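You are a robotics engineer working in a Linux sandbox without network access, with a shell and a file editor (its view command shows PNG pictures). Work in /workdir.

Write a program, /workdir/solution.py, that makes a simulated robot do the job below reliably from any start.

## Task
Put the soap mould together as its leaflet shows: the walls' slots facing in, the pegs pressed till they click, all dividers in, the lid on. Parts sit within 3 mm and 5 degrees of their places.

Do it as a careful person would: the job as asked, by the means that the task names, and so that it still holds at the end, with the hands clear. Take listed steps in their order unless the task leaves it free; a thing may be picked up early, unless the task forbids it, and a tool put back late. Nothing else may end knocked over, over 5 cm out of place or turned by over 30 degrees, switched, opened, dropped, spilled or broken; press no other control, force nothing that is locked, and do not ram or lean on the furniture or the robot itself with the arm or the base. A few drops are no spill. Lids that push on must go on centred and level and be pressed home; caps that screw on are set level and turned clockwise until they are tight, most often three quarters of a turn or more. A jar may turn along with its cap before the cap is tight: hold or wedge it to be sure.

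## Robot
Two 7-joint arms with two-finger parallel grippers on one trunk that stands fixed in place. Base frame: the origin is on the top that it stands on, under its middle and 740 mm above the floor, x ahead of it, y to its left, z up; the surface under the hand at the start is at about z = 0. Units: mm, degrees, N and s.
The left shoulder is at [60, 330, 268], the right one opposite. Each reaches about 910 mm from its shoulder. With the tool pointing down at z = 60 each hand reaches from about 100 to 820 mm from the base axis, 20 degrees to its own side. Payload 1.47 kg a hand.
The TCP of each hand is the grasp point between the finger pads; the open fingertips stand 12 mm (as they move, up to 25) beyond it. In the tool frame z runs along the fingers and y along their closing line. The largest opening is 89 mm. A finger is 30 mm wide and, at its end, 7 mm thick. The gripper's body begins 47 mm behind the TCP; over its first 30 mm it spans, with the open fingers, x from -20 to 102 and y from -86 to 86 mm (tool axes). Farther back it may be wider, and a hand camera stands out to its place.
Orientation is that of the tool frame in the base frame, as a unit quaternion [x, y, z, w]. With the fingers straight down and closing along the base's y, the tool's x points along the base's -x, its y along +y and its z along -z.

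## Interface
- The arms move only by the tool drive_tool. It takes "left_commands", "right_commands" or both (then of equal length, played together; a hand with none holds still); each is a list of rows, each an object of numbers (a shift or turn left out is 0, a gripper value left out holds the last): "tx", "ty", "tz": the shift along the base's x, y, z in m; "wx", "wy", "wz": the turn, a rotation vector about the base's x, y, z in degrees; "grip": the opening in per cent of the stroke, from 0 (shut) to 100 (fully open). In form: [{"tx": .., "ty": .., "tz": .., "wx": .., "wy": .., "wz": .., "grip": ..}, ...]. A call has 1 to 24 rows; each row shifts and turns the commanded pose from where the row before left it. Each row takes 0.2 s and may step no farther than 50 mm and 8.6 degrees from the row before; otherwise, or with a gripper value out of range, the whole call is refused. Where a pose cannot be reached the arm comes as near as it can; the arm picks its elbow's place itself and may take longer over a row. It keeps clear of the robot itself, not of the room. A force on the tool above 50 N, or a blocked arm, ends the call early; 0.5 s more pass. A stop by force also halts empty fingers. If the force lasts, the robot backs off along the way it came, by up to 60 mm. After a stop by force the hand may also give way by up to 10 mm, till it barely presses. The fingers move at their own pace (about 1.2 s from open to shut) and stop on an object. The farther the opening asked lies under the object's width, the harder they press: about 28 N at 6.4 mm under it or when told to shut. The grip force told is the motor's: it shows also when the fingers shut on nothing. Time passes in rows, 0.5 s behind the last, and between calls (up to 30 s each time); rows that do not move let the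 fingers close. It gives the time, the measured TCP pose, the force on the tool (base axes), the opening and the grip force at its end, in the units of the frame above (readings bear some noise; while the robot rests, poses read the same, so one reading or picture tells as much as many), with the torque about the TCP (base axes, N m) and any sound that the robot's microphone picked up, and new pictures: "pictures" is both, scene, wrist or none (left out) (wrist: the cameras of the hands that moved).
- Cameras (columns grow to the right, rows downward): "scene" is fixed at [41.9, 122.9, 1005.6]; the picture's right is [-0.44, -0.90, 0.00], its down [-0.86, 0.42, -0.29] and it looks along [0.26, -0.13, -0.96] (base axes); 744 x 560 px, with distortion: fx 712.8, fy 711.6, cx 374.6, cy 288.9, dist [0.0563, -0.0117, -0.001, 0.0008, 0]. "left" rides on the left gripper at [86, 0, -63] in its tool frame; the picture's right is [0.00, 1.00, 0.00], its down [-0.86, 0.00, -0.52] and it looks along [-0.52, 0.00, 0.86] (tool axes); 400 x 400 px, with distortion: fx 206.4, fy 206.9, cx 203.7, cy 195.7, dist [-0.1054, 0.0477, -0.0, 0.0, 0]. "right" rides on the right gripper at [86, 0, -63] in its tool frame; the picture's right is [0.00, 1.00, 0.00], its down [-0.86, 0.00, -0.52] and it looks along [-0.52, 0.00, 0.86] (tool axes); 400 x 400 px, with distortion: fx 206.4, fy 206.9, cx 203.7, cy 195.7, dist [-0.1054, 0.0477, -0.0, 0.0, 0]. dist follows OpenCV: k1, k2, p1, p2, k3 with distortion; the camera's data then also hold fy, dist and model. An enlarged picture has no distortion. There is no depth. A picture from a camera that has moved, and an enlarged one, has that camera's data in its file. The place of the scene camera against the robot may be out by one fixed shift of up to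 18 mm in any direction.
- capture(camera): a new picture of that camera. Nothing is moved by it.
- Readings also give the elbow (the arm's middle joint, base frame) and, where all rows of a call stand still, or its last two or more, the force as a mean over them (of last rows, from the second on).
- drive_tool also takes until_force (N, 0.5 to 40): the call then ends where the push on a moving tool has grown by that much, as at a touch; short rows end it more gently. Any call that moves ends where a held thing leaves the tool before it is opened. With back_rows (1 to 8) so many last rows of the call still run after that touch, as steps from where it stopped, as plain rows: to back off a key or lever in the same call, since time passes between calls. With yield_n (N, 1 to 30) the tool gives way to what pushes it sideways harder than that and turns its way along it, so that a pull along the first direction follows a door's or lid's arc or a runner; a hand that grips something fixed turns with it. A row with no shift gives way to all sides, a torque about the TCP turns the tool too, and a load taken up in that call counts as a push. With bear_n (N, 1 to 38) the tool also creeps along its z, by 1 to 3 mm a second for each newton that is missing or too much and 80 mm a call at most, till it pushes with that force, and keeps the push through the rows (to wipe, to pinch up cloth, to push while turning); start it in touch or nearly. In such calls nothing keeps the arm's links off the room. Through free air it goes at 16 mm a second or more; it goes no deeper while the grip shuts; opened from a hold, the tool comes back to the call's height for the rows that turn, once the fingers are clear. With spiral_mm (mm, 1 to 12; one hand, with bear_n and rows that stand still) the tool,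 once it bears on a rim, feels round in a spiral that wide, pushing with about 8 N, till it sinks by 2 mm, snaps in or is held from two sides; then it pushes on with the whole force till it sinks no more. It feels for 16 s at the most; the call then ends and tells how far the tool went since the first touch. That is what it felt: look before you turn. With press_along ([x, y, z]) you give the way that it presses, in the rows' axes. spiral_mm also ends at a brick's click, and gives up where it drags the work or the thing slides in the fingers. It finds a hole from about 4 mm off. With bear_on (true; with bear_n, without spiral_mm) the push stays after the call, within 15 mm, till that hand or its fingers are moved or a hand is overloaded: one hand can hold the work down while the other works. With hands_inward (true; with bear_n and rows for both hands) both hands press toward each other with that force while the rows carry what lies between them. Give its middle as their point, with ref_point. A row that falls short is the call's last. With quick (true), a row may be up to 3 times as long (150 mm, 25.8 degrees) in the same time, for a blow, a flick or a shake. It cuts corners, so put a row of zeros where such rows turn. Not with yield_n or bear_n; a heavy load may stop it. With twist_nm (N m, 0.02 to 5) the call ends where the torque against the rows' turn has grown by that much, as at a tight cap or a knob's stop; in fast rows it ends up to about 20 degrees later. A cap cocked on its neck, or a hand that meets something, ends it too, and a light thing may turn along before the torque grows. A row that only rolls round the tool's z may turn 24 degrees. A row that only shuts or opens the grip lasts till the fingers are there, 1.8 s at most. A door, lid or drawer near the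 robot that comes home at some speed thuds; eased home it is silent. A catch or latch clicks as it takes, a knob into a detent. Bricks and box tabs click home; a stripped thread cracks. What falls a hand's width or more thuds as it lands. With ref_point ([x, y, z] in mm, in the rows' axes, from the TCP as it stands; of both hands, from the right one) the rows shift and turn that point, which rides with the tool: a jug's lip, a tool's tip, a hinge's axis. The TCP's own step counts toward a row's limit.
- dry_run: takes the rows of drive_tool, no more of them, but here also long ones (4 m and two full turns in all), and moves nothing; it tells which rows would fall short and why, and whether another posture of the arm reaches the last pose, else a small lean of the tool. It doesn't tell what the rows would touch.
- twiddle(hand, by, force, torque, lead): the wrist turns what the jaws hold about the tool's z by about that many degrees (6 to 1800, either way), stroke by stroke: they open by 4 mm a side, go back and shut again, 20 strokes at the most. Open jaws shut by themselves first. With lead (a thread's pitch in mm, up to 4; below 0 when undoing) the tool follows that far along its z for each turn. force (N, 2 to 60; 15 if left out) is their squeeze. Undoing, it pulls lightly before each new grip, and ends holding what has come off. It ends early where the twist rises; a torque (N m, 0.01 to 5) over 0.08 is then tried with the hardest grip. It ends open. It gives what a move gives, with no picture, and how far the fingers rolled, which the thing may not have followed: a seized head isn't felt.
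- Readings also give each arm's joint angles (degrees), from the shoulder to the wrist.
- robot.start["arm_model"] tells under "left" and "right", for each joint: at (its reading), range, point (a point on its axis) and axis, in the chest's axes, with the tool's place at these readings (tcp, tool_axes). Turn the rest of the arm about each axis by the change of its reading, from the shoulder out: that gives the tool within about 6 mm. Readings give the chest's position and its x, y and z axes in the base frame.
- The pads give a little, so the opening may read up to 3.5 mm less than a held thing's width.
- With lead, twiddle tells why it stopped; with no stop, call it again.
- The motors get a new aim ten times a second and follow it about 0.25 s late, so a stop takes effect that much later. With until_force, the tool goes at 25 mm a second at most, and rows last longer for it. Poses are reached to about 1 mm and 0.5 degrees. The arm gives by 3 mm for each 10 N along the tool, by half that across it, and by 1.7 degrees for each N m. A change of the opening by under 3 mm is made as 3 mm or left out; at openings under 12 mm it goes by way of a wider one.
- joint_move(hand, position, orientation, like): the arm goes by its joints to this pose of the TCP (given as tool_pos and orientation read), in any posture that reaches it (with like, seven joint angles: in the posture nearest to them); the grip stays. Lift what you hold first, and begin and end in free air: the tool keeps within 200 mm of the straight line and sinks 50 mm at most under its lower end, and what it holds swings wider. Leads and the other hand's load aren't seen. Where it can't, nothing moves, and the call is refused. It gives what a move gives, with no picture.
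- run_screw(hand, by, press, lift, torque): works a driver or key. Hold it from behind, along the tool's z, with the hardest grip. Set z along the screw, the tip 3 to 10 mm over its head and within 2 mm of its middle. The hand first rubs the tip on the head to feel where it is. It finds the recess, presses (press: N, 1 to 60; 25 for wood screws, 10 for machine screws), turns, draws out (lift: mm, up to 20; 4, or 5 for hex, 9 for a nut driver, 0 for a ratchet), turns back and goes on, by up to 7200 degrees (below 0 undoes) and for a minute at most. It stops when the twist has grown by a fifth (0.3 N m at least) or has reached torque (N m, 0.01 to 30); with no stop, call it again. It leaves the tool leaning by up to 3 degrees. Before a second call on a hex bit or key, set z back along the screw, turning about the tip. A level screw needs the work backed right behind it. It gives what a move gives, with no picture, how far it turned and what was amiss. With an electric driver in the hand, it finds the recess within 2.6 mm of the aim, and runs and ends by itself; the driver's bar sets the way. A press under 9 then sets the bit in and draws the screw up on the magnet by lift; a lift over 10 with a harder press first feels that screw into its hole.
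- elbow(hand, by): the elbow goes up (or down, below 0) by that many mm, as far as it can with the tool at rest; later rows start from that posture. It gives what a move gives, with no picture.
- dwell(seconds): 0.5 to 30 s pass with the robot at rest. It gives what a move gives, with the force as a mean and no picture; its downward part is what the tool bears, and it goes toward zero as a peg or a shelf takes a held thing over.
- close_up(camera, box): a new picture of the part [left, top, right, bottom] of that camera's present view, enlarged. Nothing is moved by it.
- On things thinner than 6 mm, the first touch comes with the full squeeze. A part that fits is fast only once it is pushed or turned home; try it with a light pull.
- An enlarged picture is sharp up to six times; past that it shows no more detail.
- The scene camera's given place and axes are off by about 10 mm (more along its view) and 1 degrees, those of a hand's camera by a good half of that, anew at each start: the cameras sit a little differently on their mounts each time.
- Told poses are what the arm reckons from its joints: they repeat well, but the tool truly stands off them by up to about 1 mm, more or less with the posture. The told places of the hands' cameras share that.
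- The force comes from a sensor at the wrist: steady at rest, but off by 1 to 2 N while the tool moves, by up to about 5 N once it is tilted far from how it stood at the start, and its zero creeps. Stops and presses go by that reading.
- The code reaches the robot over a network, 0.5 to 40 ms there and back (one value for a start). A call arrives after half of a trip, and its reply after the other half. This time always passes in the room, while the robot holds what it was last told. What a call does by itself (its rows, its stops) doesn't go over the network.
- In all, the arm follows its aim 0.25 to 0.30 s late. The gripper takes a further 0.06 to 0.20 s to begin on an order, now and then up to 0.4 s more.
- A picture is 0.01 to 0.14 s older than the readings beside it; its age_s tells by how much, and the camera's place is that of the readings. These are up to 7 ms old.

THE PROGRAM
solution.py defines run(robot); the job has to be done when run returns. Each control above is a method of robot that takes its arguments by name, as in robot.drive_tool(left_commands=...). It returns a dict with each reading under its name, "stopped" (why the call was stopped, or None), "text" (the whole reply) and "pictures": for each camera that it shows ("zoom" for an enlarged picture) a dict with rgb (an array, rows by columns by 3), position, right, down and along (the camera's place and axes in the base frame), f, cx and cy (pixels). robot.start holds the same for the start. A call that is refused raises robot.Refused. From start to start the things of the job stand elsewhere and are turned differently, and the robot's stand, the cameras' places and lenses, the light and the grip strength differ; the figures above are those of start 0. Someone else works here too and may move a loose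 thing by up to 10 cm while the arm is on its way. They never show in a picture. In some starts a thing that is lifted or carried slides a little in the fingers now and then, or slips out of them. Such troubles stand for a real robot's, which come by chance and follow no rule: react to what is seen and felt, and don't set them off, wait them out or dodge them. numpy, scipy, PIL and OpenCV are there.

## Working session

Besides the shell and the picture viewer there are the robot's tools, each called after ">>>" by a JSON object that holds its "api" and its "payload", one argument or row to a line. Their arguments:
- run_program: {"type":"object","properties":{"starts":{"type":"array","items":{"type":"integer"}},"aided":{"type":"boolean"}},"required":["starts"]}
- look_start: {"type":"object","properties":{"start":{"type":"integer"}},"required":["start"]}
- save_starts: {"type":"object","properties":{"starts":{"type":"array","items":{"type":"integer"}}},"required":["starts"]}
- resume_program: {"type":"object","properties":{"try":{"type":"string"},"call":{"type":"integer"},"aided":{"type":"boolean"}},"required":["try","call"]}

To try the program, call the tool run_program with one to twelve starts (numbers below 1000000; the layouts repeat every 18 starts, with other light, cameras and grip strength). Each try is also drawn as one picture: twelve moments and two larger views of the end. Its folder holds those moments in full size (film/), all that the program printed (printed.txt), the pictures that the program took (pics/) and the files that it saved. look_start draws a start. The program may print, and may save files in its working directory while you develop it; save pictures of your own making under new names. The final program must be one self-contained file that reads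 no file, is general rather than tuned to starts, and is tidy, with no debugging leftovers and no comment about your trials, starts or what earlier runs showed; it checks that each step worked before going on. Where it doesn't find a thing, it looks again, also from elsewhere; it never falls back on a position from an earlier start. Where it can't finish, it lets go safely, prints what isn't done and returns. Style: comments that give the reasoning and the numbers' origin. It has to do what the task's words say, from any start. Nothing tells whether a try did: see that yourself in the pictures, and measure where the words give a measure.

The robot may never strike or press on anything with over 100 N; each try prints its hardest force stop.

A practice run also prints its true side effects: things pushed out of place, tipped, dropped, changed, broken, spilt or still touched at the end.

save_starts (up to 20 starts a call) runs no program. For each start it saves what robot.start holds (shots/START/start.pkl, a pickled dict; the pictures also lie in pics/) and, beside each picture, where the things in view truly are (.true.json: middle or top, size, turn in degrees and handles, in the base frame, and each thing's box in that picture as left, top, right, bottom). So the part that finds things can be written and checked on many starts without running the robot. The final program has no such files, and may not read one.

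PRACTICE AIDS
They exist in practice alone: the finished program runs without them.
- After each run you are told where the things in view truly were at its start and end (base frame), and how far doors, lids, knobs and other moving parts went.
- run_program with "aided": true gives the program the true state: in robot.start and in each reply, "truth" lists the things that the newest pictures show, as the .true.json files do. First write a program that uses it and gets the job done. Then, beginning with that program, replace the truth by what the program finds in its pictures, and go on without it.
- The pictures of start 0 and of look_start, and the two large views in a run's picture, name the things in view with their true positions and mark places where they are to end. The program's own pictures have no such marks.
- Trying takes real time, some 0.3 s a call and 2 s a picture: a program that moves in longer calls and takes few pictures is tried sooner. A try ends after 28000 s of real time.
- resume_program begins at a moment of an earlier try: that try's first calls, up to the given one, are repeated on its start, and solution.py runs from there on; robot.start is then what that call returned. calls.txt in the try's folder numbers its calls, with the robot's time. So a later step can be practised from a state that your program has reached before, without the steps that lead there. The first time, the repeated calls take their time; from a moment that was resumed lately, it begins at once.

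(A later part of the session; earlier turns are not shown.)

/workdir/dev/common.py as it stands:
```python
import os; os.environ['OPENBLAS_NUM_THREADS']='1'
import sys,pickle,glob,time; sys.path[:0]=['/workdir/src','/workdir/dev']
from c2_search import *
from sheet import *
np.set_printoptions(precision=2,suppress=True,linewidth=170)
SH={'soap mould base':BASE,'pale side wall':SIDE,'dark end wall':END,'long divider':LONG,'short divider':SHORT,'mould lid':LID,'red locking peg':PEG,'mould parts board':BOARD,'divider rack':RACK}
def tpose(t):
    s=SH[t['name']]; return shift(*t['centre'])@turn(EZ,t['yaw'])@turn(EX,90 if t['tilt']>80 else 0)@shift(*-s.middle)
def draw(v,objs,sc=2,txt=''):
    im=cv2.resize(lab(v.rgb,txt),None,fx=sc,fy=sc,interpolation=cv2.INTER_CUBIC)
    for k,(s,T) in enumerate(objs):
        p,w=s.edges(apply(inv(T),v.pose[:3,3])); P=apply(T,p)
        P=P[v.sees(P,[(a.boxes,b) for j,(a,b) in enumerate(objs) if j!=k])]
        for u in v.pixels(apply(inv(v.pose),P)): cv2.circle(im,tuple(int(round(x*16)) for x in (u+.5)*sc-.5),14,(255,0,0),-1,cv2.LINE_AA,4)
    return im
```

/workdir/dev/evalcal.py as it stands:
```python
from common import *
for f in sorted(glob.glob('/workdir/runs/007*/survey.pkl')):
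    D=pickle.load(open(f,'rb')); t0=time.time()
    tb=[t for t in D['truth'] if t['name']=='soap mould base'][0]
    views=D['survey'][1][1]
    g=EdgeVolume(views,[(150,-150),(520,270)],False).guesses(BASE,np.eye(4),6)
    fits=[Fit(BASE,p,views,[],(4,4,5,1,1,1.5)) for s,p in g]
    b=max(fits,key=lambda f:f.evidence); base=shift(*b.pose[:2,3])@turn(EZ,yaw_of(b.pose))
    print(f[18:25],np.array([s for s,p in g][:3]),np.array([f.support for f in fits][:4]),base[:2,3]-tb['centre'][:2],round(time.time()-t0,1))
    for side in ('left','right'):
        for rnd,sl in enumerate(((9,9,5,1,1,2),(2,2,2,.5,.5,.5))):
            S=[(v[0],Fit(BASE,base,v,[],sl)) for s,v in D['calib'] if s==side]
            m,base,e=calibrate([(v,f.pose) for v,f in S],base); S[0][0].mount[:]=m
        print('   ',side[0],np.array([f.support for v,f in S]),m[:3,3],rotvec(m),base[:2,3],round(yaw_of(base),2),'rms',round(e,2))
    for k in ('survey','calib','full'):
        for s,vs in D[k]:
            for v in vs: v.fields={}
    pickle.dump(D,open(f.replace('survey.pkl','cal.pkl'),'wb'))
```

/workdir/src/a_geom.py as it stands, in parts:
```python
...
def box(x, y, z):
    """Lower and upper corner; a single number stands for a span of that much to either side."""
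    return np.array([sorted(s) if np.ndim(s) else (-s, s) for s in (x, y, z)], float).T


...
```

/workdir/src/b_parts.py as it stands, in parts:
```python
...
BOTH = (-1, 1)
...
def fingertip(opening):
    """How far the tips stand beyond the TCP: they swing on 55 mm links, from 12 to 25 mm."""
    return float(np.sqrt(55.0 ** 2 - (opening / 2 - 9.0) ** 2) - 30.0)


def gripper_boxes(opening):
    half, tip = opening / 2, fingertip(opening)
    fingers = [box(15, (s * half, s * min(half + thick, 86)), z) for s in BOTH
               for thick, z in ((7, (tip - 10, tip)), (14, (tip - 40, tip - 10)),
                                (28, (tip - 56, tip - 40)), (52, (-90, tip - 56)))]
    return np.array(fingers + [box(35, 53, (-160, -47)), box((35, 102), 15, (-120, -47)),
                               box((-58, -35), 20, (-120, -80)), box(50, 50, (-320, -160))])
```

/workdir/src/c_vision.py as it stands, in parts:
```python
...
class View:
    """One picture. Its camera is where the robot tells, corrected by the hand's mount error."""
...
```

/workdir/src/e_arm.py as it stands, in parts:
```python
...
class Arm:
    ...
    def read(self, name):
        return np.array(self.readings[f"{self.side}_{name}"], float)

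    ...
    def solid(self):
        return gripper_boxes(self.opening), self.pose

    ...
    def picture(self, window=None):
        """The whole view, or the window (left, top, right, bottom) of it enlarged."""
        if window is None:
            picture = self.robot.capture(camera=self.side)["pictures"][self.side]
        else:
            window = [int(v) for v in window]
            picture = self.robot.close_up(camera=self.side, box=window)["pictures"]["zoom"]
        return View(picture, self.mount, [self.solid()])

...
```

```bash
cd /workdir; python3 - <<'E'
s=open('src/e_arm.py').read()
s=s.replace("return View(picture, self.mount, [self.solid()])","return View(picture, self.mount, [(finger_boxes(self.opening), self.pose)])")
open('src/e_arm.py','w').write(s)
s=open('src/b_parts.py').read()
a=s.index('def gripper_boxes')
s=s[:a]+'''def finger_boxes(opening):
    half, tip = opening / 2, fingertip(opening)
    return np.array([box(15, (s * half, s * min(half + thick, 86)), z) for s in BOTH
                     for thick, z in ((7, (tip - 10, tip)), (14, (tip - 40, tip - 10)),
                                      (28, (tip - 56, tip - 40)), (52, (-90, tip - 56)))])


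def gripper_boxes(opening):
    """The fingers, the body, the camera on its bracket, the box on the back and the wrist."""
    return np.array([*finger_boxes(opening), box(35, 53, (-160, -47)),
                     box((35, 102), 15, (-120, -47)), box((-58, -35), 20, (-120, -80)),
                     box(50, 50, (-320, -160))])
'''
open('src/b_parts.py','w').write(s)
s=open('dev/evalcal.py').read()
s=s.replace("    tb=","""    for k in ('survey','calib','full'):
        for s,vs in D[k]:
            for v in vs: v.blockers=[(b[:8],p) for b,p in v.blockers]
    tb=""")
open('dev/evalcal.py','w').write(s)
E
cd dev; time python3 evalcal.py
```

```text
start36 [0.41 0.28 0.28] [0.82 0.57 0.6  0.42] [-2.33 -3.19] 0.6
    l [0.82 0.83 0.84] [ 1.14 -2.08  2.68] [-0.17 -0.39  0.74] [333.32   2.77] -20.69 rms 0.24
    r [0.84 0.84 0.81] [ 1.65 -2.03  4.44] [ 0.14 -0.14 -0.09] [333.53   3.27] -19.28 rms 0.09
start38 [0.41 0.31 0.29] [0.82 0.52 0.82 0.44] [-1.66  6.16] 0.6
    l [0.81 0.81 0.81] [-0.94  0.13 -3.91] [-0.28 -0.66  0.02] [275.19  56.09] 156.58 rms 0.22
    r [0.86 0.85 0.84] [ 0.63 -8.92 -0.18] [-0.26  0.09 -0.  ] [276.47  55.44] 156.55 rms 0.14
start40 [0.33 0.26 0.25] [0.78 0.78 0.52 0.53] [-3.28 -3.23] 0.6
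    l [0.83 0.8  0.82] [0.03 2.6  8.71] [0.26 0.27 0.1 ] [318.85  13.  ] -177.31 rms 0.09
    r [0.85 0.84 0.8 ] [-2.84  5.83  8.07] [-0.23  0.18 -0.39] [318.43  13.29] -177.06 rms 0.17
start41 [0.34 0.26 0.26] [0.8  0.54 0.52 0.44] [-4.32 -3.4 ] 0.6
    l [0.87 0.85 0.87] [ 3.17  3.24 -5.01] [-0.45  0.29 -0.05] [315.43  -5.63] 25.26 rms 0.13
    r [0.8  0.84 0.81] [ 0.09 -3.61  9.5 ] [ 0.09  0.36 -0.26] [316.42  -5.78] 25.47 rms 0.2
start44 [0.36 0.29 0.28] [0.82 0.56 0.49 0.42] [2.29 1.88] 0.6
    l [0.77 0.82 0.8 ] [-6.44 -4.7   8.81] [0.22 0.14 0.15] [289.99 152.92] -24.57 rms 0.16
    r [0.84 0.85 0.83] [  1.11  -5.12 -11.83] [-0.35  0.62  0.49] [289.39 152.67] -24.97 rms 0.13
start46 [0.43 0.32 0.32] [0.84 0.57 0.5  0.48] [ 1.82 -2.17] 0.6
    l [0.78 0.83 0.83] [-1.39 -1.52  0.27] [0.31 0.33 0.19] [287.95 148.55] 150.39 rms 0.17
    r [0.82 0.83 0.83] [-3.49 -4.79  0.45] [ 0.6  -0.55 -0.23] [289.17 148.59] 150.5 rms 0.1
start47 [0.31 0.23 0.23] [0.79 0.51 0.43 0.45] [-1.44  3.09] 0.6
    l [0.75 0.8  0.78] [-4.54  0.47  6.52] [ 0.27 -0.04  0.16] [324.57 -15.83] -92.39 rms 0.15
    r [0.78 0.81 0.8 ] [ 4.34 -4.52  2.15] [-0.34  0.05 -0.05] [324.76 -15.58] -92.15 rms 0.22
start48 [0.39 0.29 0.29] [0.8  0.5  0.54 0.46] [4.85 4.9 ] 0.6
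    l [0.83 0.81 0.81] [-6.34  0.27 -4.73] [0.08 0.17 0.21] [289.74  28.04] 2.79 rms 0.09
    r [0.86 0.85 0.8 ] [  5.25  -3.42 -12.04] [-0.14 -0.23  0.01] [291.04  27.96] 2.11 rms 0.13
start50 [0.39 0.28 0.28] [0.79 0.5  0.41 0.46] [ 5.14 -5.88] 0.6
    l [0.83 0.78 0.8 ] [ 4.46 -1.93 -1.36] [ 0.65  0.79 -1.46] [271.38  40.62] 3.07 rms 0.35
    r [0.81 0.77 0.76] [-1.45 -6.35 -3.98] [ 0.59  0.48 -0.09] [271.12  39.51] 3.23 rms 0.3
start51 [0.27 0.25 0.24] [0.76 0.27 0.26 0.41] [1.1  0.72] 0.6
    l [0.84 0.8  0.82] [-0.12 -3.55  6.25] [-0.24 -0.37  0.16] [369.11 -36.59] 10.83 rms 0.27
    r [0.79 0.82 0.75] [ 1.46 -0.44  4.72] [-0.49 -0.32  0.09] [369.49 -36.25] 10.23 rms 0.24
start52 [0.38 0.27 0.26] [0.79 0.49 0.53 0.45] [-13.85  -1.87] 0.6
    l [0.84 0.54 0.52] [11.63 17.04 11.11] [ 2.36 -5.21  6.96] [292.17  52.55] -165.47 rms 4.85
    r [0.24 0.28 0.27] [ 5.45 13.27  4.57] [ 2.62 -0.12 -2.21] [299.3   54.18] -161.72 rms 1.33
start53 [0.41 0.31 0.3 ] [0.85 0.58 0.48 0.39] [5.98 0.22] 0.6
    l [0.81 0.81 0.83] [-1.14 -4.23 -2.22] [0.22 0.08 0.02] [300.25  58.83] 85.49 rms 0.16
    r [0.83 0.87 0.86] [-0.15 -4.07 13.57] [-0.1   0.05 -0.09] [300.3   59.09] 86.18 rms 0.19
real	0m11.963s
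user	0m11.654s
sys	0m0.264s
```

```bash
cd /workdir; ls; ls src dev runs
```

```text
dev
pics
runs
shots
solution.py
src
start0
dev:
__pycache__
a.png
ba.py
ba14.py
common.py
evalcal.py
grip0.py
m0.png
m1.png
m2.png
mont.py
ortho0.py
rec_survey.py
sheet.py
xlib.py

runs:
002_start9
003_start14
004_start9
005_start9
006_start18
006_start22
007_start36
007_start38
007_start40
007_start41
007_start44
007_start46
007_start47
007_start48
007_start50
007_start51
007_start52
007_start53

src:
__pycache__
a_geom.py
b_parts.py
c2_search.py
c_vision.py
d_kin.py
e_arm.py
```

```bash
cd /workdir; cat src/a_geom.py src/b_parts.py
```

```text
import itertools

import cv2
import numpy as np
from scipy.optimize import least_squares
from scipy.spatial.transform import Rotation

# ---------------------------------------------------------------------------
# Rigid geometry. A pose is a 4 x 4 matrix; lengths are in mm, angles in degrees.
# ---------------------------------------------------------------------------

EX, EY, EZ = np.eye(3)


def shift(x=0.0, y=0.0, z=0.0):
    pose = np.eye(4)
    pose[:3, 3] = x, y, z
    return pose


def turn(axis, degrees):
    pose = np.eye(4)
    pose[:3, :3] = cv2.Rodrigues(np.radians(degrees) * np.asarray(axis, float))[0]
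    return pose


def frame(x, y, z, origin):
    pose = np.eye(4)
    pose[:3] = np.column_stack([x, y, z, origin])
    return pose


def inv(pose):
    back = np.eye(4)
    back[:3, :3] = pose[:3, :3].T
    back[:3, 3] = -pose[:3, :3].T @ pose[:3, 3]
    return back


def apply(pose, points):
    return np.asarray(points, float) @ pose[:3, :3].T + pose[:3, 3]


def unit(vectors):
    return vectors / np.maximum(np.linalg.norm(vectors, axis=-1, keepdims=True), 1e-9)


def length(vector):
    return float(np.linalg.norm(vector))


def rotvec(matrix):
    return Rotation.from_matrix(matrix[:3, :3]).as_rotvec(degrees=True)


def yaw_of(pose):
    return float(np.degrees(np.arctan2(pose[1, 0], pose[0, 0])))


def tilt_of(pose):
    return float(np.degrees(np.arccos(np.clip(pose[2, 2], -1, 1))))


def between(start, end):
    """Shift and rotation vector, both in base axes, that lead from one pose to another."""
    return end[:3, 3] - start[:3, 3], rotvec(end[:3, :3] @ start[:3, :3].T)


def moved(pose, by=(0, 0, 0), spin=(0, 0, 0)):
    """The pose shifted along, and turned in place about, the base's axes."""
    result = turn(spin, 1.0) @ pose
    result[:3, 3] = pose[:3, 3] + by
    return result


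def apart(one, other):
    """Distance and angle between two poses."""
    by, spin = between(one, other)
    return length(by), length(spin)


def box(x, y, z):
    """Lower and upper corner; a single number stands for a span of that much to either side."""
    return np.array([sorted(s) if np.ndim(s) else (-s, s) for s in (x, y, z)], float).T


def box_distance(points, boxes):
    """Distance of each point from the nearest box; below 0 inside one."""
    points = points[:, None, :]
    out = np.maximum(boxes[:, 0] - points, points - boxes[:, 1])
    outside = np.sqrt((np.maximum(out, 0) ** 2).sum(2))
    return (outside + np.minimum(out.max(2), 0)).min(1)


def ray_hits(points, eye, boxes, margin):
    """Which points have one of the boxes (grown by margin) between them and the eye."""
    way = eye - points
    way = 1.0 / np.where(np.abs(way) < 1e-9, 1e-9, way)
    near, far = np.zeros((len(points), len(boxes))), np.ones((len(points), len(boxes)))
    for axis in range(3):
        a = (boxes[:, 0, axis] - margin - points[:, axis, None]) * way[:, axis, None]
        b = (boxes[:, 1, axis] + margin - points[:, axis, None]) * way[:, axis, None]
        near = np.maximum(near, np.minimum(a, b))
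        far = np.minimum(far, np.maximum(a, b))
    return (near < far).any(1)


class Shape:
    """A union of boxes with round holes (x, y, z of the mouth, radius), sampled along its edges."""

    red = False

    def __init__(self, boxes, holes=(), step=3.0):
        self.boxes = np.array(boxes)
        self.low, self.high = self.boxes[:, 0].min(0), self.boxes[:, 1].max(0)
        self.middle = (self.low + self.high) / 2
        self.corners = np.array(list(itertools.product(*zip(self.low, self.high))))
        points, ways = self._box_edges(step)
        angle = np.linspace(0, 2 * np.pi, 16, endpoint=False)
        ring = np.column_stack([np.cos(angle), np.sin(angle), 0 * angle])
        for *mouth, radius in holes:
            points.append(mouth + radius * ring)
            ways.append(np.cross(EZ, ring))
        self.points, self.ways = np.vstack(points), np.vstack(ways)

    def _box_edges(self, step):
        """A line where two face planes meet is an edge if 1 or 3 of its quadrants are solid."""
        planes = [np.unique(self.boxes[:, :, axis]) for axis in range(3)]
        points, ways = [], []
        for axis in range(3):
            stations = []
            for a, b in zip(planes[axis], planes[axis][1:]):
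                count = int(round((b - a) / step))
                stations.extend(a + (b - a) * (np.arange(count) + 0.5) / max(count, 1))
            grid = [stations if k == axis else planes[k] for k in range(3)]
            trial = np.stack(np.meshgrid(*grid), -1).reshape(-1, 3)
            u, v = np.delete(np.eye(3), axis, 0) * 0.02
            solid = sum(box_distance(trial + i * u + j * v, self.boxes) < 0
                        for i in (-1, 1) for j in (-1, 1))
            points.append(trial[solid % 2 == 1])
            ways.append(np.tile(np.eye(3)[axis], (len(points[-1]), 1)))
        return points, ways

    def edges(self, eye):
        """Points and directions of the edges that an eye (in the shape's frame) sees."""
        seen = ~ray_hits(self.points, eye, self.boxes, -0.02)
        return self.points[seen], self.ways[seen]
from a_geom import *
# ---------------------------------------------------------------------------
# The kit, as measured in close-up pictures. A part's frame has x along its length and z up
# as it sits in the mould, with the origin in its underside. A wall's slots face its +y.
# ---------------------------------------------------------------------------

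BOTH = (-1, 1)
CROSSINGS = (-44, 0, 44)  # where the short dividers cross the mould
PEG_HEAD, PEG_SHANK, PEG_SHOULDER, PEG_TOP = 8.0, 4.0, 22.0, 49.0  # two radii, two heights


def teeth(half, cuts, width, y, z):
    """The boxes that remain of a bar along x when gaps of this width are cut into it."""
    ends = [-half] + [cut + s * width / 2 for cut in cuts for s in BOTH] + [half]
    return [box(x, y, z) for x in zip(ends[::2], ends[1::2])]


class PegShape(Shape):
    """A round peg, tip at the origin. Only its outline against the background is matched."""

    red = True
    heights = (0.0, 3.0, PEG_SHOULDER - 0.01, PEG_SHOULDER, PEG_TOP - 2.0, PEG_TOP)
    radii = (2.2, PEG_SHANK, PEG_SHANK, PEG_HEAD, PEG_HEAD, 6.0)

    def __init__(self):
        super().__init__([box(PEG_SHANK, PEG_SHANK, (0, PEG_SHOULDER)),
                          box(PEG_HEAD, PEG_HEAD / 2, (PEG_SHOULDER, PEG_TOP)),
                          box(PEG_HEAD / 2, PEG_HEAD, (PEG_SHOULDER, PEG_TOP))])

    def radius(self, z):
        return np.interp(z, self.heights, self.radii, left=0, right=0)

    def edges(self, eye):
        toward = unit(eye * [1, 1, 0] + 1e-6 * EX)
        flank = np.cross(EZ, toward)
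        z = np.r_[np.arange(4.0, 21.0, 2.0), np.arange(23.5, 47.0, 2.0)][:, None]
        points = [z * EZ + s * self.radius(z) * flank for s in BOTH]
        ways = [np.tile(EZ, (2 * len(z), 1))]
        for k in (0, 3, 4, 5):
            angle = np.linspace(0, 2 * np.pi, 8 if k == 0 else 28, endpoint=False)[:, None]
            ring = np.cos(angle) * toward + np.sin(angle) * flank
            points.append(self.heights[k] * EZ + self.radii[k] * ring)
            ways.append(np.cross(EZ, ring))
        points, ways = np.vstack(points), np.vstack(ways)
        # A point is on the outline if its line of sight nowhere runs through the peg.
        sight = points[:, None] + unit(eye - points)[:, None] * np.arange(-36.0, 36.0)[:, None]
        inside = np.hypot(sight[..., 0], sight[..., 1]) < self.radius(sight[..., 2]) - 0.3
        return points[~inside.any(1)], ways[~inside.any(1)]


PLATE_TOP, LINER_TOP, WALL_TOP = 16.0, 24.0, 62.0
PEG_HOLES = [(a * 115, s * 26) for a in BOTH for s in BOTH]
BASE = Shape([box(132, 80, (0, PLATE_TOP)), box(85.5, 51.5, (0, LINER_TOP))]
             + [box(70, (s * 64.5, s * 76), (0, LINER_TOP)) for s in BOTH]
             + [box((a * 112.5, a * 122), (s * 49, s * 67), (0, LINER_TOP))
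                for a in BOTH for s in BOTH],
             holes=[(x, y, PLATE_TOP, 4.4) for x, y in PEG_HOLES])
SIDE = Shape([box(112, 6, (0, 8)), box(112, (-6, 3), (0, 23)), box(85.5, (-6, 3), (0, 46))]
             + teeth(112, CROSSINGS, 5, 6, (0, 23)) + teeth(85.5, CROSSINGS, 5, 6, (0, 46))
             + [box((s * 98.5, s * 112), 6, (0, 46)) for s in BOTH])
END = Shape([box(78, (-6, 3), (23, 46)), box(51.5, (-6, 3), (0, 46)), box(51.5, 6, (0, 8)),
             box(44, (-37, 0), (0, 10))]
            + teeth(78, [0], 5, 6, (23, 46)) + teeth(51.5, [0], 5, 6, (0, 46))
            + [box((s * 64.5, s * 78), 6, (0, 46)) for s in BOTH],
            holes=[(s * 26, -23, 10, 4.8) for s in BOTH])
LONG = Shape([box(88.5, 2, (0, 15))] + teeth(88.5, CROSSINGS, 5, 2, (0, 31)))
SHORT = Shape([box(54.5, 2, (16, 31))] + teeth(54.5, [0], 5, 2, (0, 31)))
LID = Shape([box(85, 51, (0, 6)), box(98, 60, (6, 14)), box(35, 8, (6, 34))])
PEG = PegShape()

TRAY_TOP, HOLDER_TOP = 9.0, 35.0  # the rack and the parts board are equally thick
HOLDER_HOLES = [(88, -125 + 41 * k) for k in range(4)]
BOARD = Shape([box(113, 145, (0, TRAY_TOP)), box((72, 104), (-143, 16), (0, HOLDER_TOP))],
              holes=[(x, y, HOLDER_TOP, 4.4) for x, y in HOLDER_HOLES])
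RACK_ROWS = ((-110, 6), (-60, 6), (-12, 2), (30, 2), (72, 2), (114, 2))  # y, half a part's width
RACK = Shape([box(118, 131, (0, TRAY_TOP))]
             + [box((a * 19, a * 31), (y + s * (half + 0.5), y + s * (half + 4.5)), (0, 20))
                for y, half in RACK_ROWS for a in BOTH for s in BOTH])
LEAFLET = Shape([box(210, (0, 2), (0, 320))], step=6.0)
LEAFLET_LEAN = 35.0

# What is always there: the table, the two arms' columns and the camera post between them.
FIXED = np.array([box(2000, 2000, (-100, 0)), box((-60, 75), 50, (0, 130)), box(30, 30, (0, 900))]
                 + [box((60 - a, 60 + a), (y - b, y + b), (0, top))
                    for y in (-330, 330)
                    for a, b, top in ((48, 25, 330), (25, 48, 330), (38, 38, 330),
                                      (64, 30, 14), (30, 64, 14), (52, 52, 14))])

# ---------------------------------------------------------------------------
# The gripper, in the tool frame.
# ---------------------------------------------------------------------------

STROKE = 89.0
DOWN = turn(EX, 180)  # fingers down, camera toward +x
CAMERA = shift(86.2, 0, -63.3) @ turn(EY, -31.05) @ turn(EZ, 90)


def fingertip(opening):
    """How far the tips stand beyond the TCP: they swing on 55 mm links, from 12 to 25 mm."""
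    return float(np.sqrt(55.0 ** 2 - (opening / 2 - 9.0) ** 2) - 30.0)


def finger_boxes(opening):
    half, tip = opening / 2, fingertip(opening)
    return np.array([box(15, (s * half, s * min(half + thick, 86)), z) for s in BOTH
                     for thick, z in ((7, (tip - 10, tip)), (14, (tip - 40, tip - 10)),
                                      (28, (tip - 56, tip - 40)), (52, (-90, tip - 56)))])


def gripper_boxes(opening):
    """The fingers, the body, the camera on its bracket, the box on the back and the wrist."""
    return np.array([*finger_boxes(opening), box(35, 53, (-160, -47)),
                     box((35, 102), 15, (-120, -47)), box((-58, -35), 20, (-120, -80)),
                     box(50, 50, (-320, -160))])
```

```bash
cd /workdir; cat src/c_vision.py src/c2_search.py
```

```text
from b_parts import *
# ---------------------------------------------------------------------------
# Vision: the edges of the known shapes are matched to the edges in the pictures.
# ---------------------------------------------------------------------------

FAINT = 1.5   # edge strength (grey levels per pixel) that counts half; grain stays under it
CHANCE = 0.3  # mean edge response that a shape can collect where it is not


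def edge_field(image):
    """Strength and direction of the sharp edges, as strength * (cos, sin) of the double angle.

    The gradient of a blurred copy and the strength that is usual nearby are taken off, which
    removes soft shadows, wood grain and the camera's own grain."""
    def tensor(blur):
        smooth = cv2.GaussianBlur(image, (0, 0), blur)
        gx, gy = (np.atleast_3d(cv2.Sobel(smooth, -1, i, 1 - i, scale=1 / 8)) for i in (1, 0))
        double = np.dstack([(gx * gx - gy * gy).sum(2), 2 * (gx * gy).sum(2)])
        return double, np.sqrt(np.hypot(double[..., 0], double[..., 1]))

    double, fine = tensor(0.9)
    strength = np.maximum(fine - tensor(3.0)[1], 0)
    usual = cv2.medianBlur(np.minimum(strength * 50, 150).astype(np.uint8), 41) / np.float32(50)
    strength = np.maximum(strength - 1.5 * usual - 0.1, 0)
    return double * (strength / (fine ** 2 + 1e-6))[..., None]


def redness(rgb):
    """Near 100 on the pegs and near 0 elsewhere. R * B / G^2 hardly changes with a warm or
    cool cast: its logarithm is about 0.9 on a peg, 0.3 on the base and below 0 on wood."""
    r, g, b = np.log(cv2.GaussianBlur(rgb.astype(np.float32), (0, 0), 0.8) + 8).transpose(2, 0, 1)
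    return 100 * np.clip(np.minimum(r + b - 2 * g - 0.3, r - g - 0.55) / 0.3, 0, 1)


class View:
    """One picture. Its camera is where the robot tells, corrected by the hand's mount error."""

    def __init__(self, picture, mount, blockers=()):
        axes = np.column_stack([picture[k] for k in ("right", "down", "along")])
        self.told = frame(*Rotation.from_matrix(axes).as_matrix().T, picture["position"])
        self.mount = mount
        self.blockers = list(blockers)
        self.rgb = np.asarray(picture["rgb"])
        self.size = np.array(self.rgb.shape[1::-1])
        self.focal = np.array([picture["f"], picture.get("fy", picture["f"])])
        self.centre = np.array([picture["cx"], picture["cy"]]) - 0.5  # told from the corner
        self.bend = picture.get("dist", (0.0, 0.0))
        self.fields = {}

    @property
    def pose(self):
        return self.told @ self.mount

    def field(self, red):
        if red not in self.fields:
            self.fields[red] = edge_field(redness(self.rgb) if red else self.rgb.astype(np.float32))
        return self.fields[red]

    def pixels(self, local):
        """Pixels of points given in the camera's frame."""
        flat = local[:, :2] / np.maximum(local[:, 2:], 1.0)
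        r2 = np.minimum((flat ** 2).sum(1, keepdims=True), 4.0)
        return flat * (1 + self.bend[0] * r2 + self.bend[1] * r2 ** 2) * self.focal + self.centre

    def shows(self, pixels):
        return ((pixels > 2) & (pixels < self.size - 3)).all(1)

    def sees(self, points, solids):
        """Which points are in the picture and behind none of the solids (boxes, pose)."""
        pose = self.pose
        seen = self.shows(self.pixels(apply(inv(pose), points)))
        for boxes, place in self.blockers + solids:
            if not seen.any():
                break
            back = inv(place)
            local, eye = apply(back, points[seen]), apply(back, pose[:3, 3])
            hull = np.array([[boxes[:, 0].min(0), boxes[:, 1].max(0)]])
            hidden = ray_hits(local, eye, hull, 0.0)
            hidden[hidden] = ray_hits(local[hidden], eye, boxes, -0.5)
            seen[seen] = ~hidden
        return seen


class Match:
    """The edge response across each visible edge point of a shape, `reach` mm to either side,
    and how far each point moves across its edge (in pixels) when the shape moves about `pivot`."""

    def __init__(self, shape, pose, pivot, views, solids, reach):
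        found = []
        for view in views:
            camera = view.pose
            to_camera = inv(camera) @ pose
            frame_px = view.pixels(apply(to_camera, shape.corners))
            if (frame_px.max(0) < 0).any() or (frame_px.min(0) > view.size).any():
                continue
            points, ways = shape.edges(inv(to_camera)[:3, 3])
            seen = view.sees(apply(pose, points), solids)
            if not seen.any():
                continue
            local, ways = apply(to_camera, points[seen]), ways[seen] @ to_camera[:3, :3].T
            pixels = view.pixels(local)
            along = view.pixels(local + ways) - pixels
            across = unit(along)[:, ::-1] * [1, -1]
            scale = view.focal[0] / local[:, 2]
            about = inv(camera) @ pivot
            slope = np.column_stack([((view.pixels(local + 0.1 * axis) - pixels) * across).sum(1)
                                     for axis in about[:3, :3].T]) / 0.1
            lever = np.radians(np.cross(apply(inv(about), local), slope))
            weight = np.minimum(np.linalg.norm(along, axis=1) / scale, 1.0)
            found.append((view, pixels, across, np.hstack([slope, lever]), scale, weight))
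        self.amount = sum(item[5].sum() for item in found)
        if not found:
            return
        self.slopes, self.scale, self.weight = (np.concatenate([item[k] for item in found])
                                                for k in (3, 4, 5))
        self.half = int(min(reach * np.percentile(self.scale, 90), 60)) + 3
        self.steps = np.arange(-self.half, self.half + 1.0)
        rows = []
        for view, pixels, across, *_ in found:
            spots = pixels[:, None] + self.steps[:, None] * across[:, None]
            field = cv2.remap(view.field(shape.red), spots.astype(np.float32), None,
                              cv2.INTER_LINEAR)
            turned = (field @ [1, 1j]) * ((across @ [1, -1j]) ** 2)[:, None]
            rows.append(np.maximum(turned.real - np.abs(turned.imag), 0))  # none from 22 deg off
        self.strength = np.vstack(rows).astype(np.float32)
        self.response = self.strength / (self.strength + FAINT)

    def support(self):
        """Mean response within half a millimetre (at least one pixel) of the shape's edges."""
        if not self.amount:
            return 0.0
        near = np.abs(self.steps) <= np.maximum(0.5 * self.scale, 1.0)[:, None]
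        return float((self.response * near).max(1) @ self.weight / self.amount)

    def search(self, slack):
        """The move within the slack that collects most response (cross-entropy method). It
        finds the right one of several parallel edges, which a local fit cannot."""
        dice = np.random.default_rng(0)
        rows = dice.choice(len(self.weight), 500, p=self.weight / self.weight.sum())
        response, slopes = self.response[rows], self.slopes[rows]
        response[:, [0, -1]] = 0
        best = np.zeros((1, 6))
        for share in (0.6, 0.35, 0.2, 0.1, 0.05):
            blur = share * 0.4 * np.sqrt(np.mean(slopes ** 2 @ slack ** 2)) + 0.7
            spread = response.copy()
            for step in range(1, int(2 * blur) + 1):
                wide = cv2.dilate(response, np.ones((1, 2 * step + 1)))
                spread = np.maximum(spread, wide * np.exp(-0.5 * (step / blur) ** 2))
            jolts = dice.normal(size=(400, 6)) * (dice.random((400, 6)) < 0.6) * share * slack
            trials = np.vstack([best, best[dice.integers(len(best), size=400)] + jolts])
            spots = np.clip(np.rint(trials @ slopes.T) + self.half, 0, 2 * self.half).astype(int)
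            score = spread[np.arange(len(rows)), spots].mean(1)
            best = trials[np.argsort(0.01 * ((trials / slack) ** 2).sum(1) - score)[:12]]
        return best[0]

    def settle(self, slack, gone):
        """The least-squares move onto the nearest edges; `gone` is the move made so far."""
        left, middle, right = self.strength[:, :-2], self.strength[:, 1:-1], self.strength[:, 2:]
        peaks = ((middle >= left) & (middle > right)) * self.response[:, 1:-1] ** 2
        places = self.steps[1:-1] + np.clip(
            0.5 * (left - right) / np.minimum(left - 2 * middle + right, -1e-6), -0.5, 0.5)
        move, rows = np.zeros(6), np.arange(len(peaks))
        for width in (2.0, 1.4, 1.0, 1.0):
            blur = width * np.maximum(0.3 * self.scale, 0.8)[:, None]
            pull = peaks * np.exp(-0.5 * ((places - (self.slopes @ move)[:, None]) / blur) ** 2)
            chosen = pull.argmax(1)
            weighted = self.slopes.T * (pull[rows, chosen] * self.weight)
            # Neighbouring points err alike, so the prior counts as if they were 2 px off.
            prior = 4.0 / slack ** 2
            move = np.linalg.solve(weighted @ self.slopes + np.diag(prior),
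                                   weighted @ places[rows, chosen] - prior * gone)
        return move


def level_axes(shape, pose):
    """A level frame in the shape's middle, with x along its longest side as seen from above."""
    sides = pose[:2, :3] * (shape.high - shape.low)
    x, y = sides[:, np.linalg.norm(sides, axis=0).argmax()]
    return shift(*apply(pose, shape.middle)) @ turn(EZ, np.degrees(np.arctan2(y, x)))


class Fit:
    """A shape's pose, refined from a guess.

    slack: how far the guess may be off along and about the axes of `axes` (or level_axes).
    support: the mean edge response, 0 to 1. evidence: its sum over what chance would give."""

    def __init__(self, shape, pose, views, solids, slack, axes=None, search=True):
        slack, gone = np.array(slack, float), np.zeros(6)
        pivot = level_axes(shape, pose) if axes is None else axes
        reach = 2.0 * slack[:3].max()
        self.pose = pose
        for stage in range(0 if search else 1, 4):
            match = Match(shape, self.pose, pivot, views, solids, reach if stage == 0 else 1.5)
            if stage == 3 or not match.amount:
                break
            move = match.search(slack) if stage == 0 else match.settle(slack, gone)
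            gone += move
            step = pivot @ shift(*move[:3]) @ turn(move[3:], 1.0) @ inv(pivot)
            self.pose, pivot = step @ self.pose, step @ pivot
        self.amount, self.support = match.amount, match.support()
        self.evidence = self.amount * (self.support - CHANCE)
from c_vision import *


class EdgeVolume:
    """For searching a whole area: the pictures' edges, cast back onto level planes.

    A real edge falls on the same cells from every camera place only in the plane of its own
    height, so a cell keeps the sum of the two camera places that speak most for it."""

    CELL, LAYER, BINS, RIM = 2.0, 4.0, 12, 110  # mm, mm, directions, cells around the area

    def __init__(self, views, area, red):
        self.corner = np.array(area[0], float)
        self.cells = np.ceil((np.array(area[1]) - self.corner) / self.CELL).astype(int)
        self.layers, self.stations = {}, {}
        for view in views:
            field = view.field(red) @ [1, 1j]
            rows, columns = np.nonzero(np.abs(field) > 0.5 * FAINT)
            field = field[rows, columns]
            flat = (np.column_stack([columns, rows]) - view.centre) / view.focal
            angle = np.angle(field) / 2
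            rays = np.column_stack([flat, np.ones(len(flat))])
            normals = np.cross(rays, np.column_stack([-np.sin(angle), np.cos(angle), 0 * angle]))
            rays, normals = rays @ view.pose[:3, :3].T, normals @ view.pose[:3, :3].T
            heading = np.arctan2(normals[:, 0], -normals[:, 1])
            response = (100 * np.abs(field) / (np.abs(field) + FAINT)).astype(np.uint8)
            down = rays[:, 2] < -0.2
            eye = view.pose[:3, 3]
            station = next((k for k in self.stations if length(eye - k) < 30), tuple(eye))
            self.stations.setdefault(station, []).append(
                (eye, rays[down, :2] / rays[down, 2:], self.bin(heading[down], 0), response[down]))

    def bin(self, heading, rounding):
        return np.floor(heading / np.pi * self.BINS + rounding).astype(int) % self.BINS

    def layer(self, number):
        if number not in self.layers:
            size = self.cells + 2 * self.RIM
            first, second = np.zeros((2, self.BINS, *size), np.uint8)
            for edges in self.stations.values():
                grid = np.zeros_like(first)
                for eye, run, bins, response in edges:
                    spots = eye[:2] + run * (number * self.LAYER - eye[2]) - self.corner
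                    spots = np.rint(spots / self.CELL).astype(int) + self.RIM
                    on = ((spots >= 0) & (spots < size)).all(1)
                    np.maximum.at(grid, (bins[on], *spots[on].T), response[on])
                grid = np.maximum(grid, np.roll(grid, 1, 0))
                wide = np.array([cv2.dilate(plane, np.ones((3, 3))) for plane in grid])
                grid = np.maximum(grid, wide - wide // 4)
                first, second = np.maximum(first, grid), np.maximum(second, np.minimum(first, grid))
            self.layers[number] = first + second
        return self.layers[number]

    def guesses(self, shape, rest, count):
        """The best places and turns for a shape that lies as `rest` says, as (score, pose)."""
        eyes = [apply(inv(rest), turn(EZ, a)[:3, :3] @ (300, 0, 1000)) for a in (45, 135, 225, 315)]
        points, ways = (np.vstack(part) for part in zip(*map(shape.edges, eyes)))
        points, ways = apply(rest, points), ways @ rest[:3, :3].T
        usable = (np.abs(ways[:, 2]) < 0.5) & (np.hypot(*points.T[:2]) < (self.RIM - 1) * self.CELL)
        chosen = np.random.default_rng(0).permutation(np.flatnonzero(usable))[:140]
        points, ways = points[chosen], ways[chosen]
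        layers = [self.layer(int(round(z / self.LAYER))) for z in points[:, 2]]
        best, best_yaw = np.zeros(self.cells, np.uint16), np.zeros(self.cells, np.float32)
        step = np.degrees(1.7 * self.CELL / np.hypot(*points.T[:2]).max())
        for yaw in np.arange(0, 360, step):
            spin = turn(EZ, yaw)
            spots = np.rint(apply(spin, points)[:, :2] / self.CELL).astype(int) + self.RIM
            bins = self.bin(np.arctan2(ways[:, 1], ways[:, 0]) + np.radians(yaw), 0.5)
            total = np.zeros(self.cells, np.uint16)
            for layer, k, (i, j) in zip(layers, bins, spots.tolist()):
                total += layer[k, i:i + self.cells[0], j:j + self.cells[1]]
            best_yaw[total > best] = yaw
            best = np.maximum(best, total)
        found = []
        for _ in range(count):
            i, j = np.unravel_index(best.argmax(), best.shape)
            place = shift(*(self.corner + self.CELL * np.array([i, j])))
            found.append((best[i, j] / (200 * len(points)), place @ turn(EZ, best_yaw[i, j]) @ rest))
            best[max(i - 5, 0):i + 6, max(j - 5, 0):j + 6] = 0
        return found


def resting(shape, attitude, floor):
    """The shape so turned, with its middle over the origin and its lowest point at `floor`."""
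    pose = attitude @ shift(*-shape.middle)
    return shift(z=floor - apply(pose, shape.points)[:, 2].min()) @ pose


def calibrate(sightings, base):
    """A hand camera's mount error and the base's pose, from the base's pose as it seemed in
    pictures taken with the wrist turned different ways. Also gives the misfit in pixels."""
    seen = []
    for view, seemed in sightings:
        points = BASE.points[view.sees(apply(seemed, BASE.points), [])][::8]
        seen.append((view, points, view.pixels(apply(inv(view.pose) @ seemed, points))))

    def unpack(v):
        return shift(*v[:3]) @ turn(v[3:6], 1.0), moved(base, (v[6], v[7], 0), (0, 0, v[8]))

    def misfit(v):
        mount, pose = unpack(v)
        errors = [view.pixels(apply(inv(view.told @ mount) @ pose, points)) - pixels
                  for view, points, pixels in seen]
        return np.r_[np.vstack(errors).ravel(), v[:3] / 5.0, v[3:6] / 0.6]  # the told tolerances

    result = least_squares(misfit, np.zeros(9))
    return (*unpack(result.x), float(np.sqrt(np.mean(result.fun ** 2))))
```

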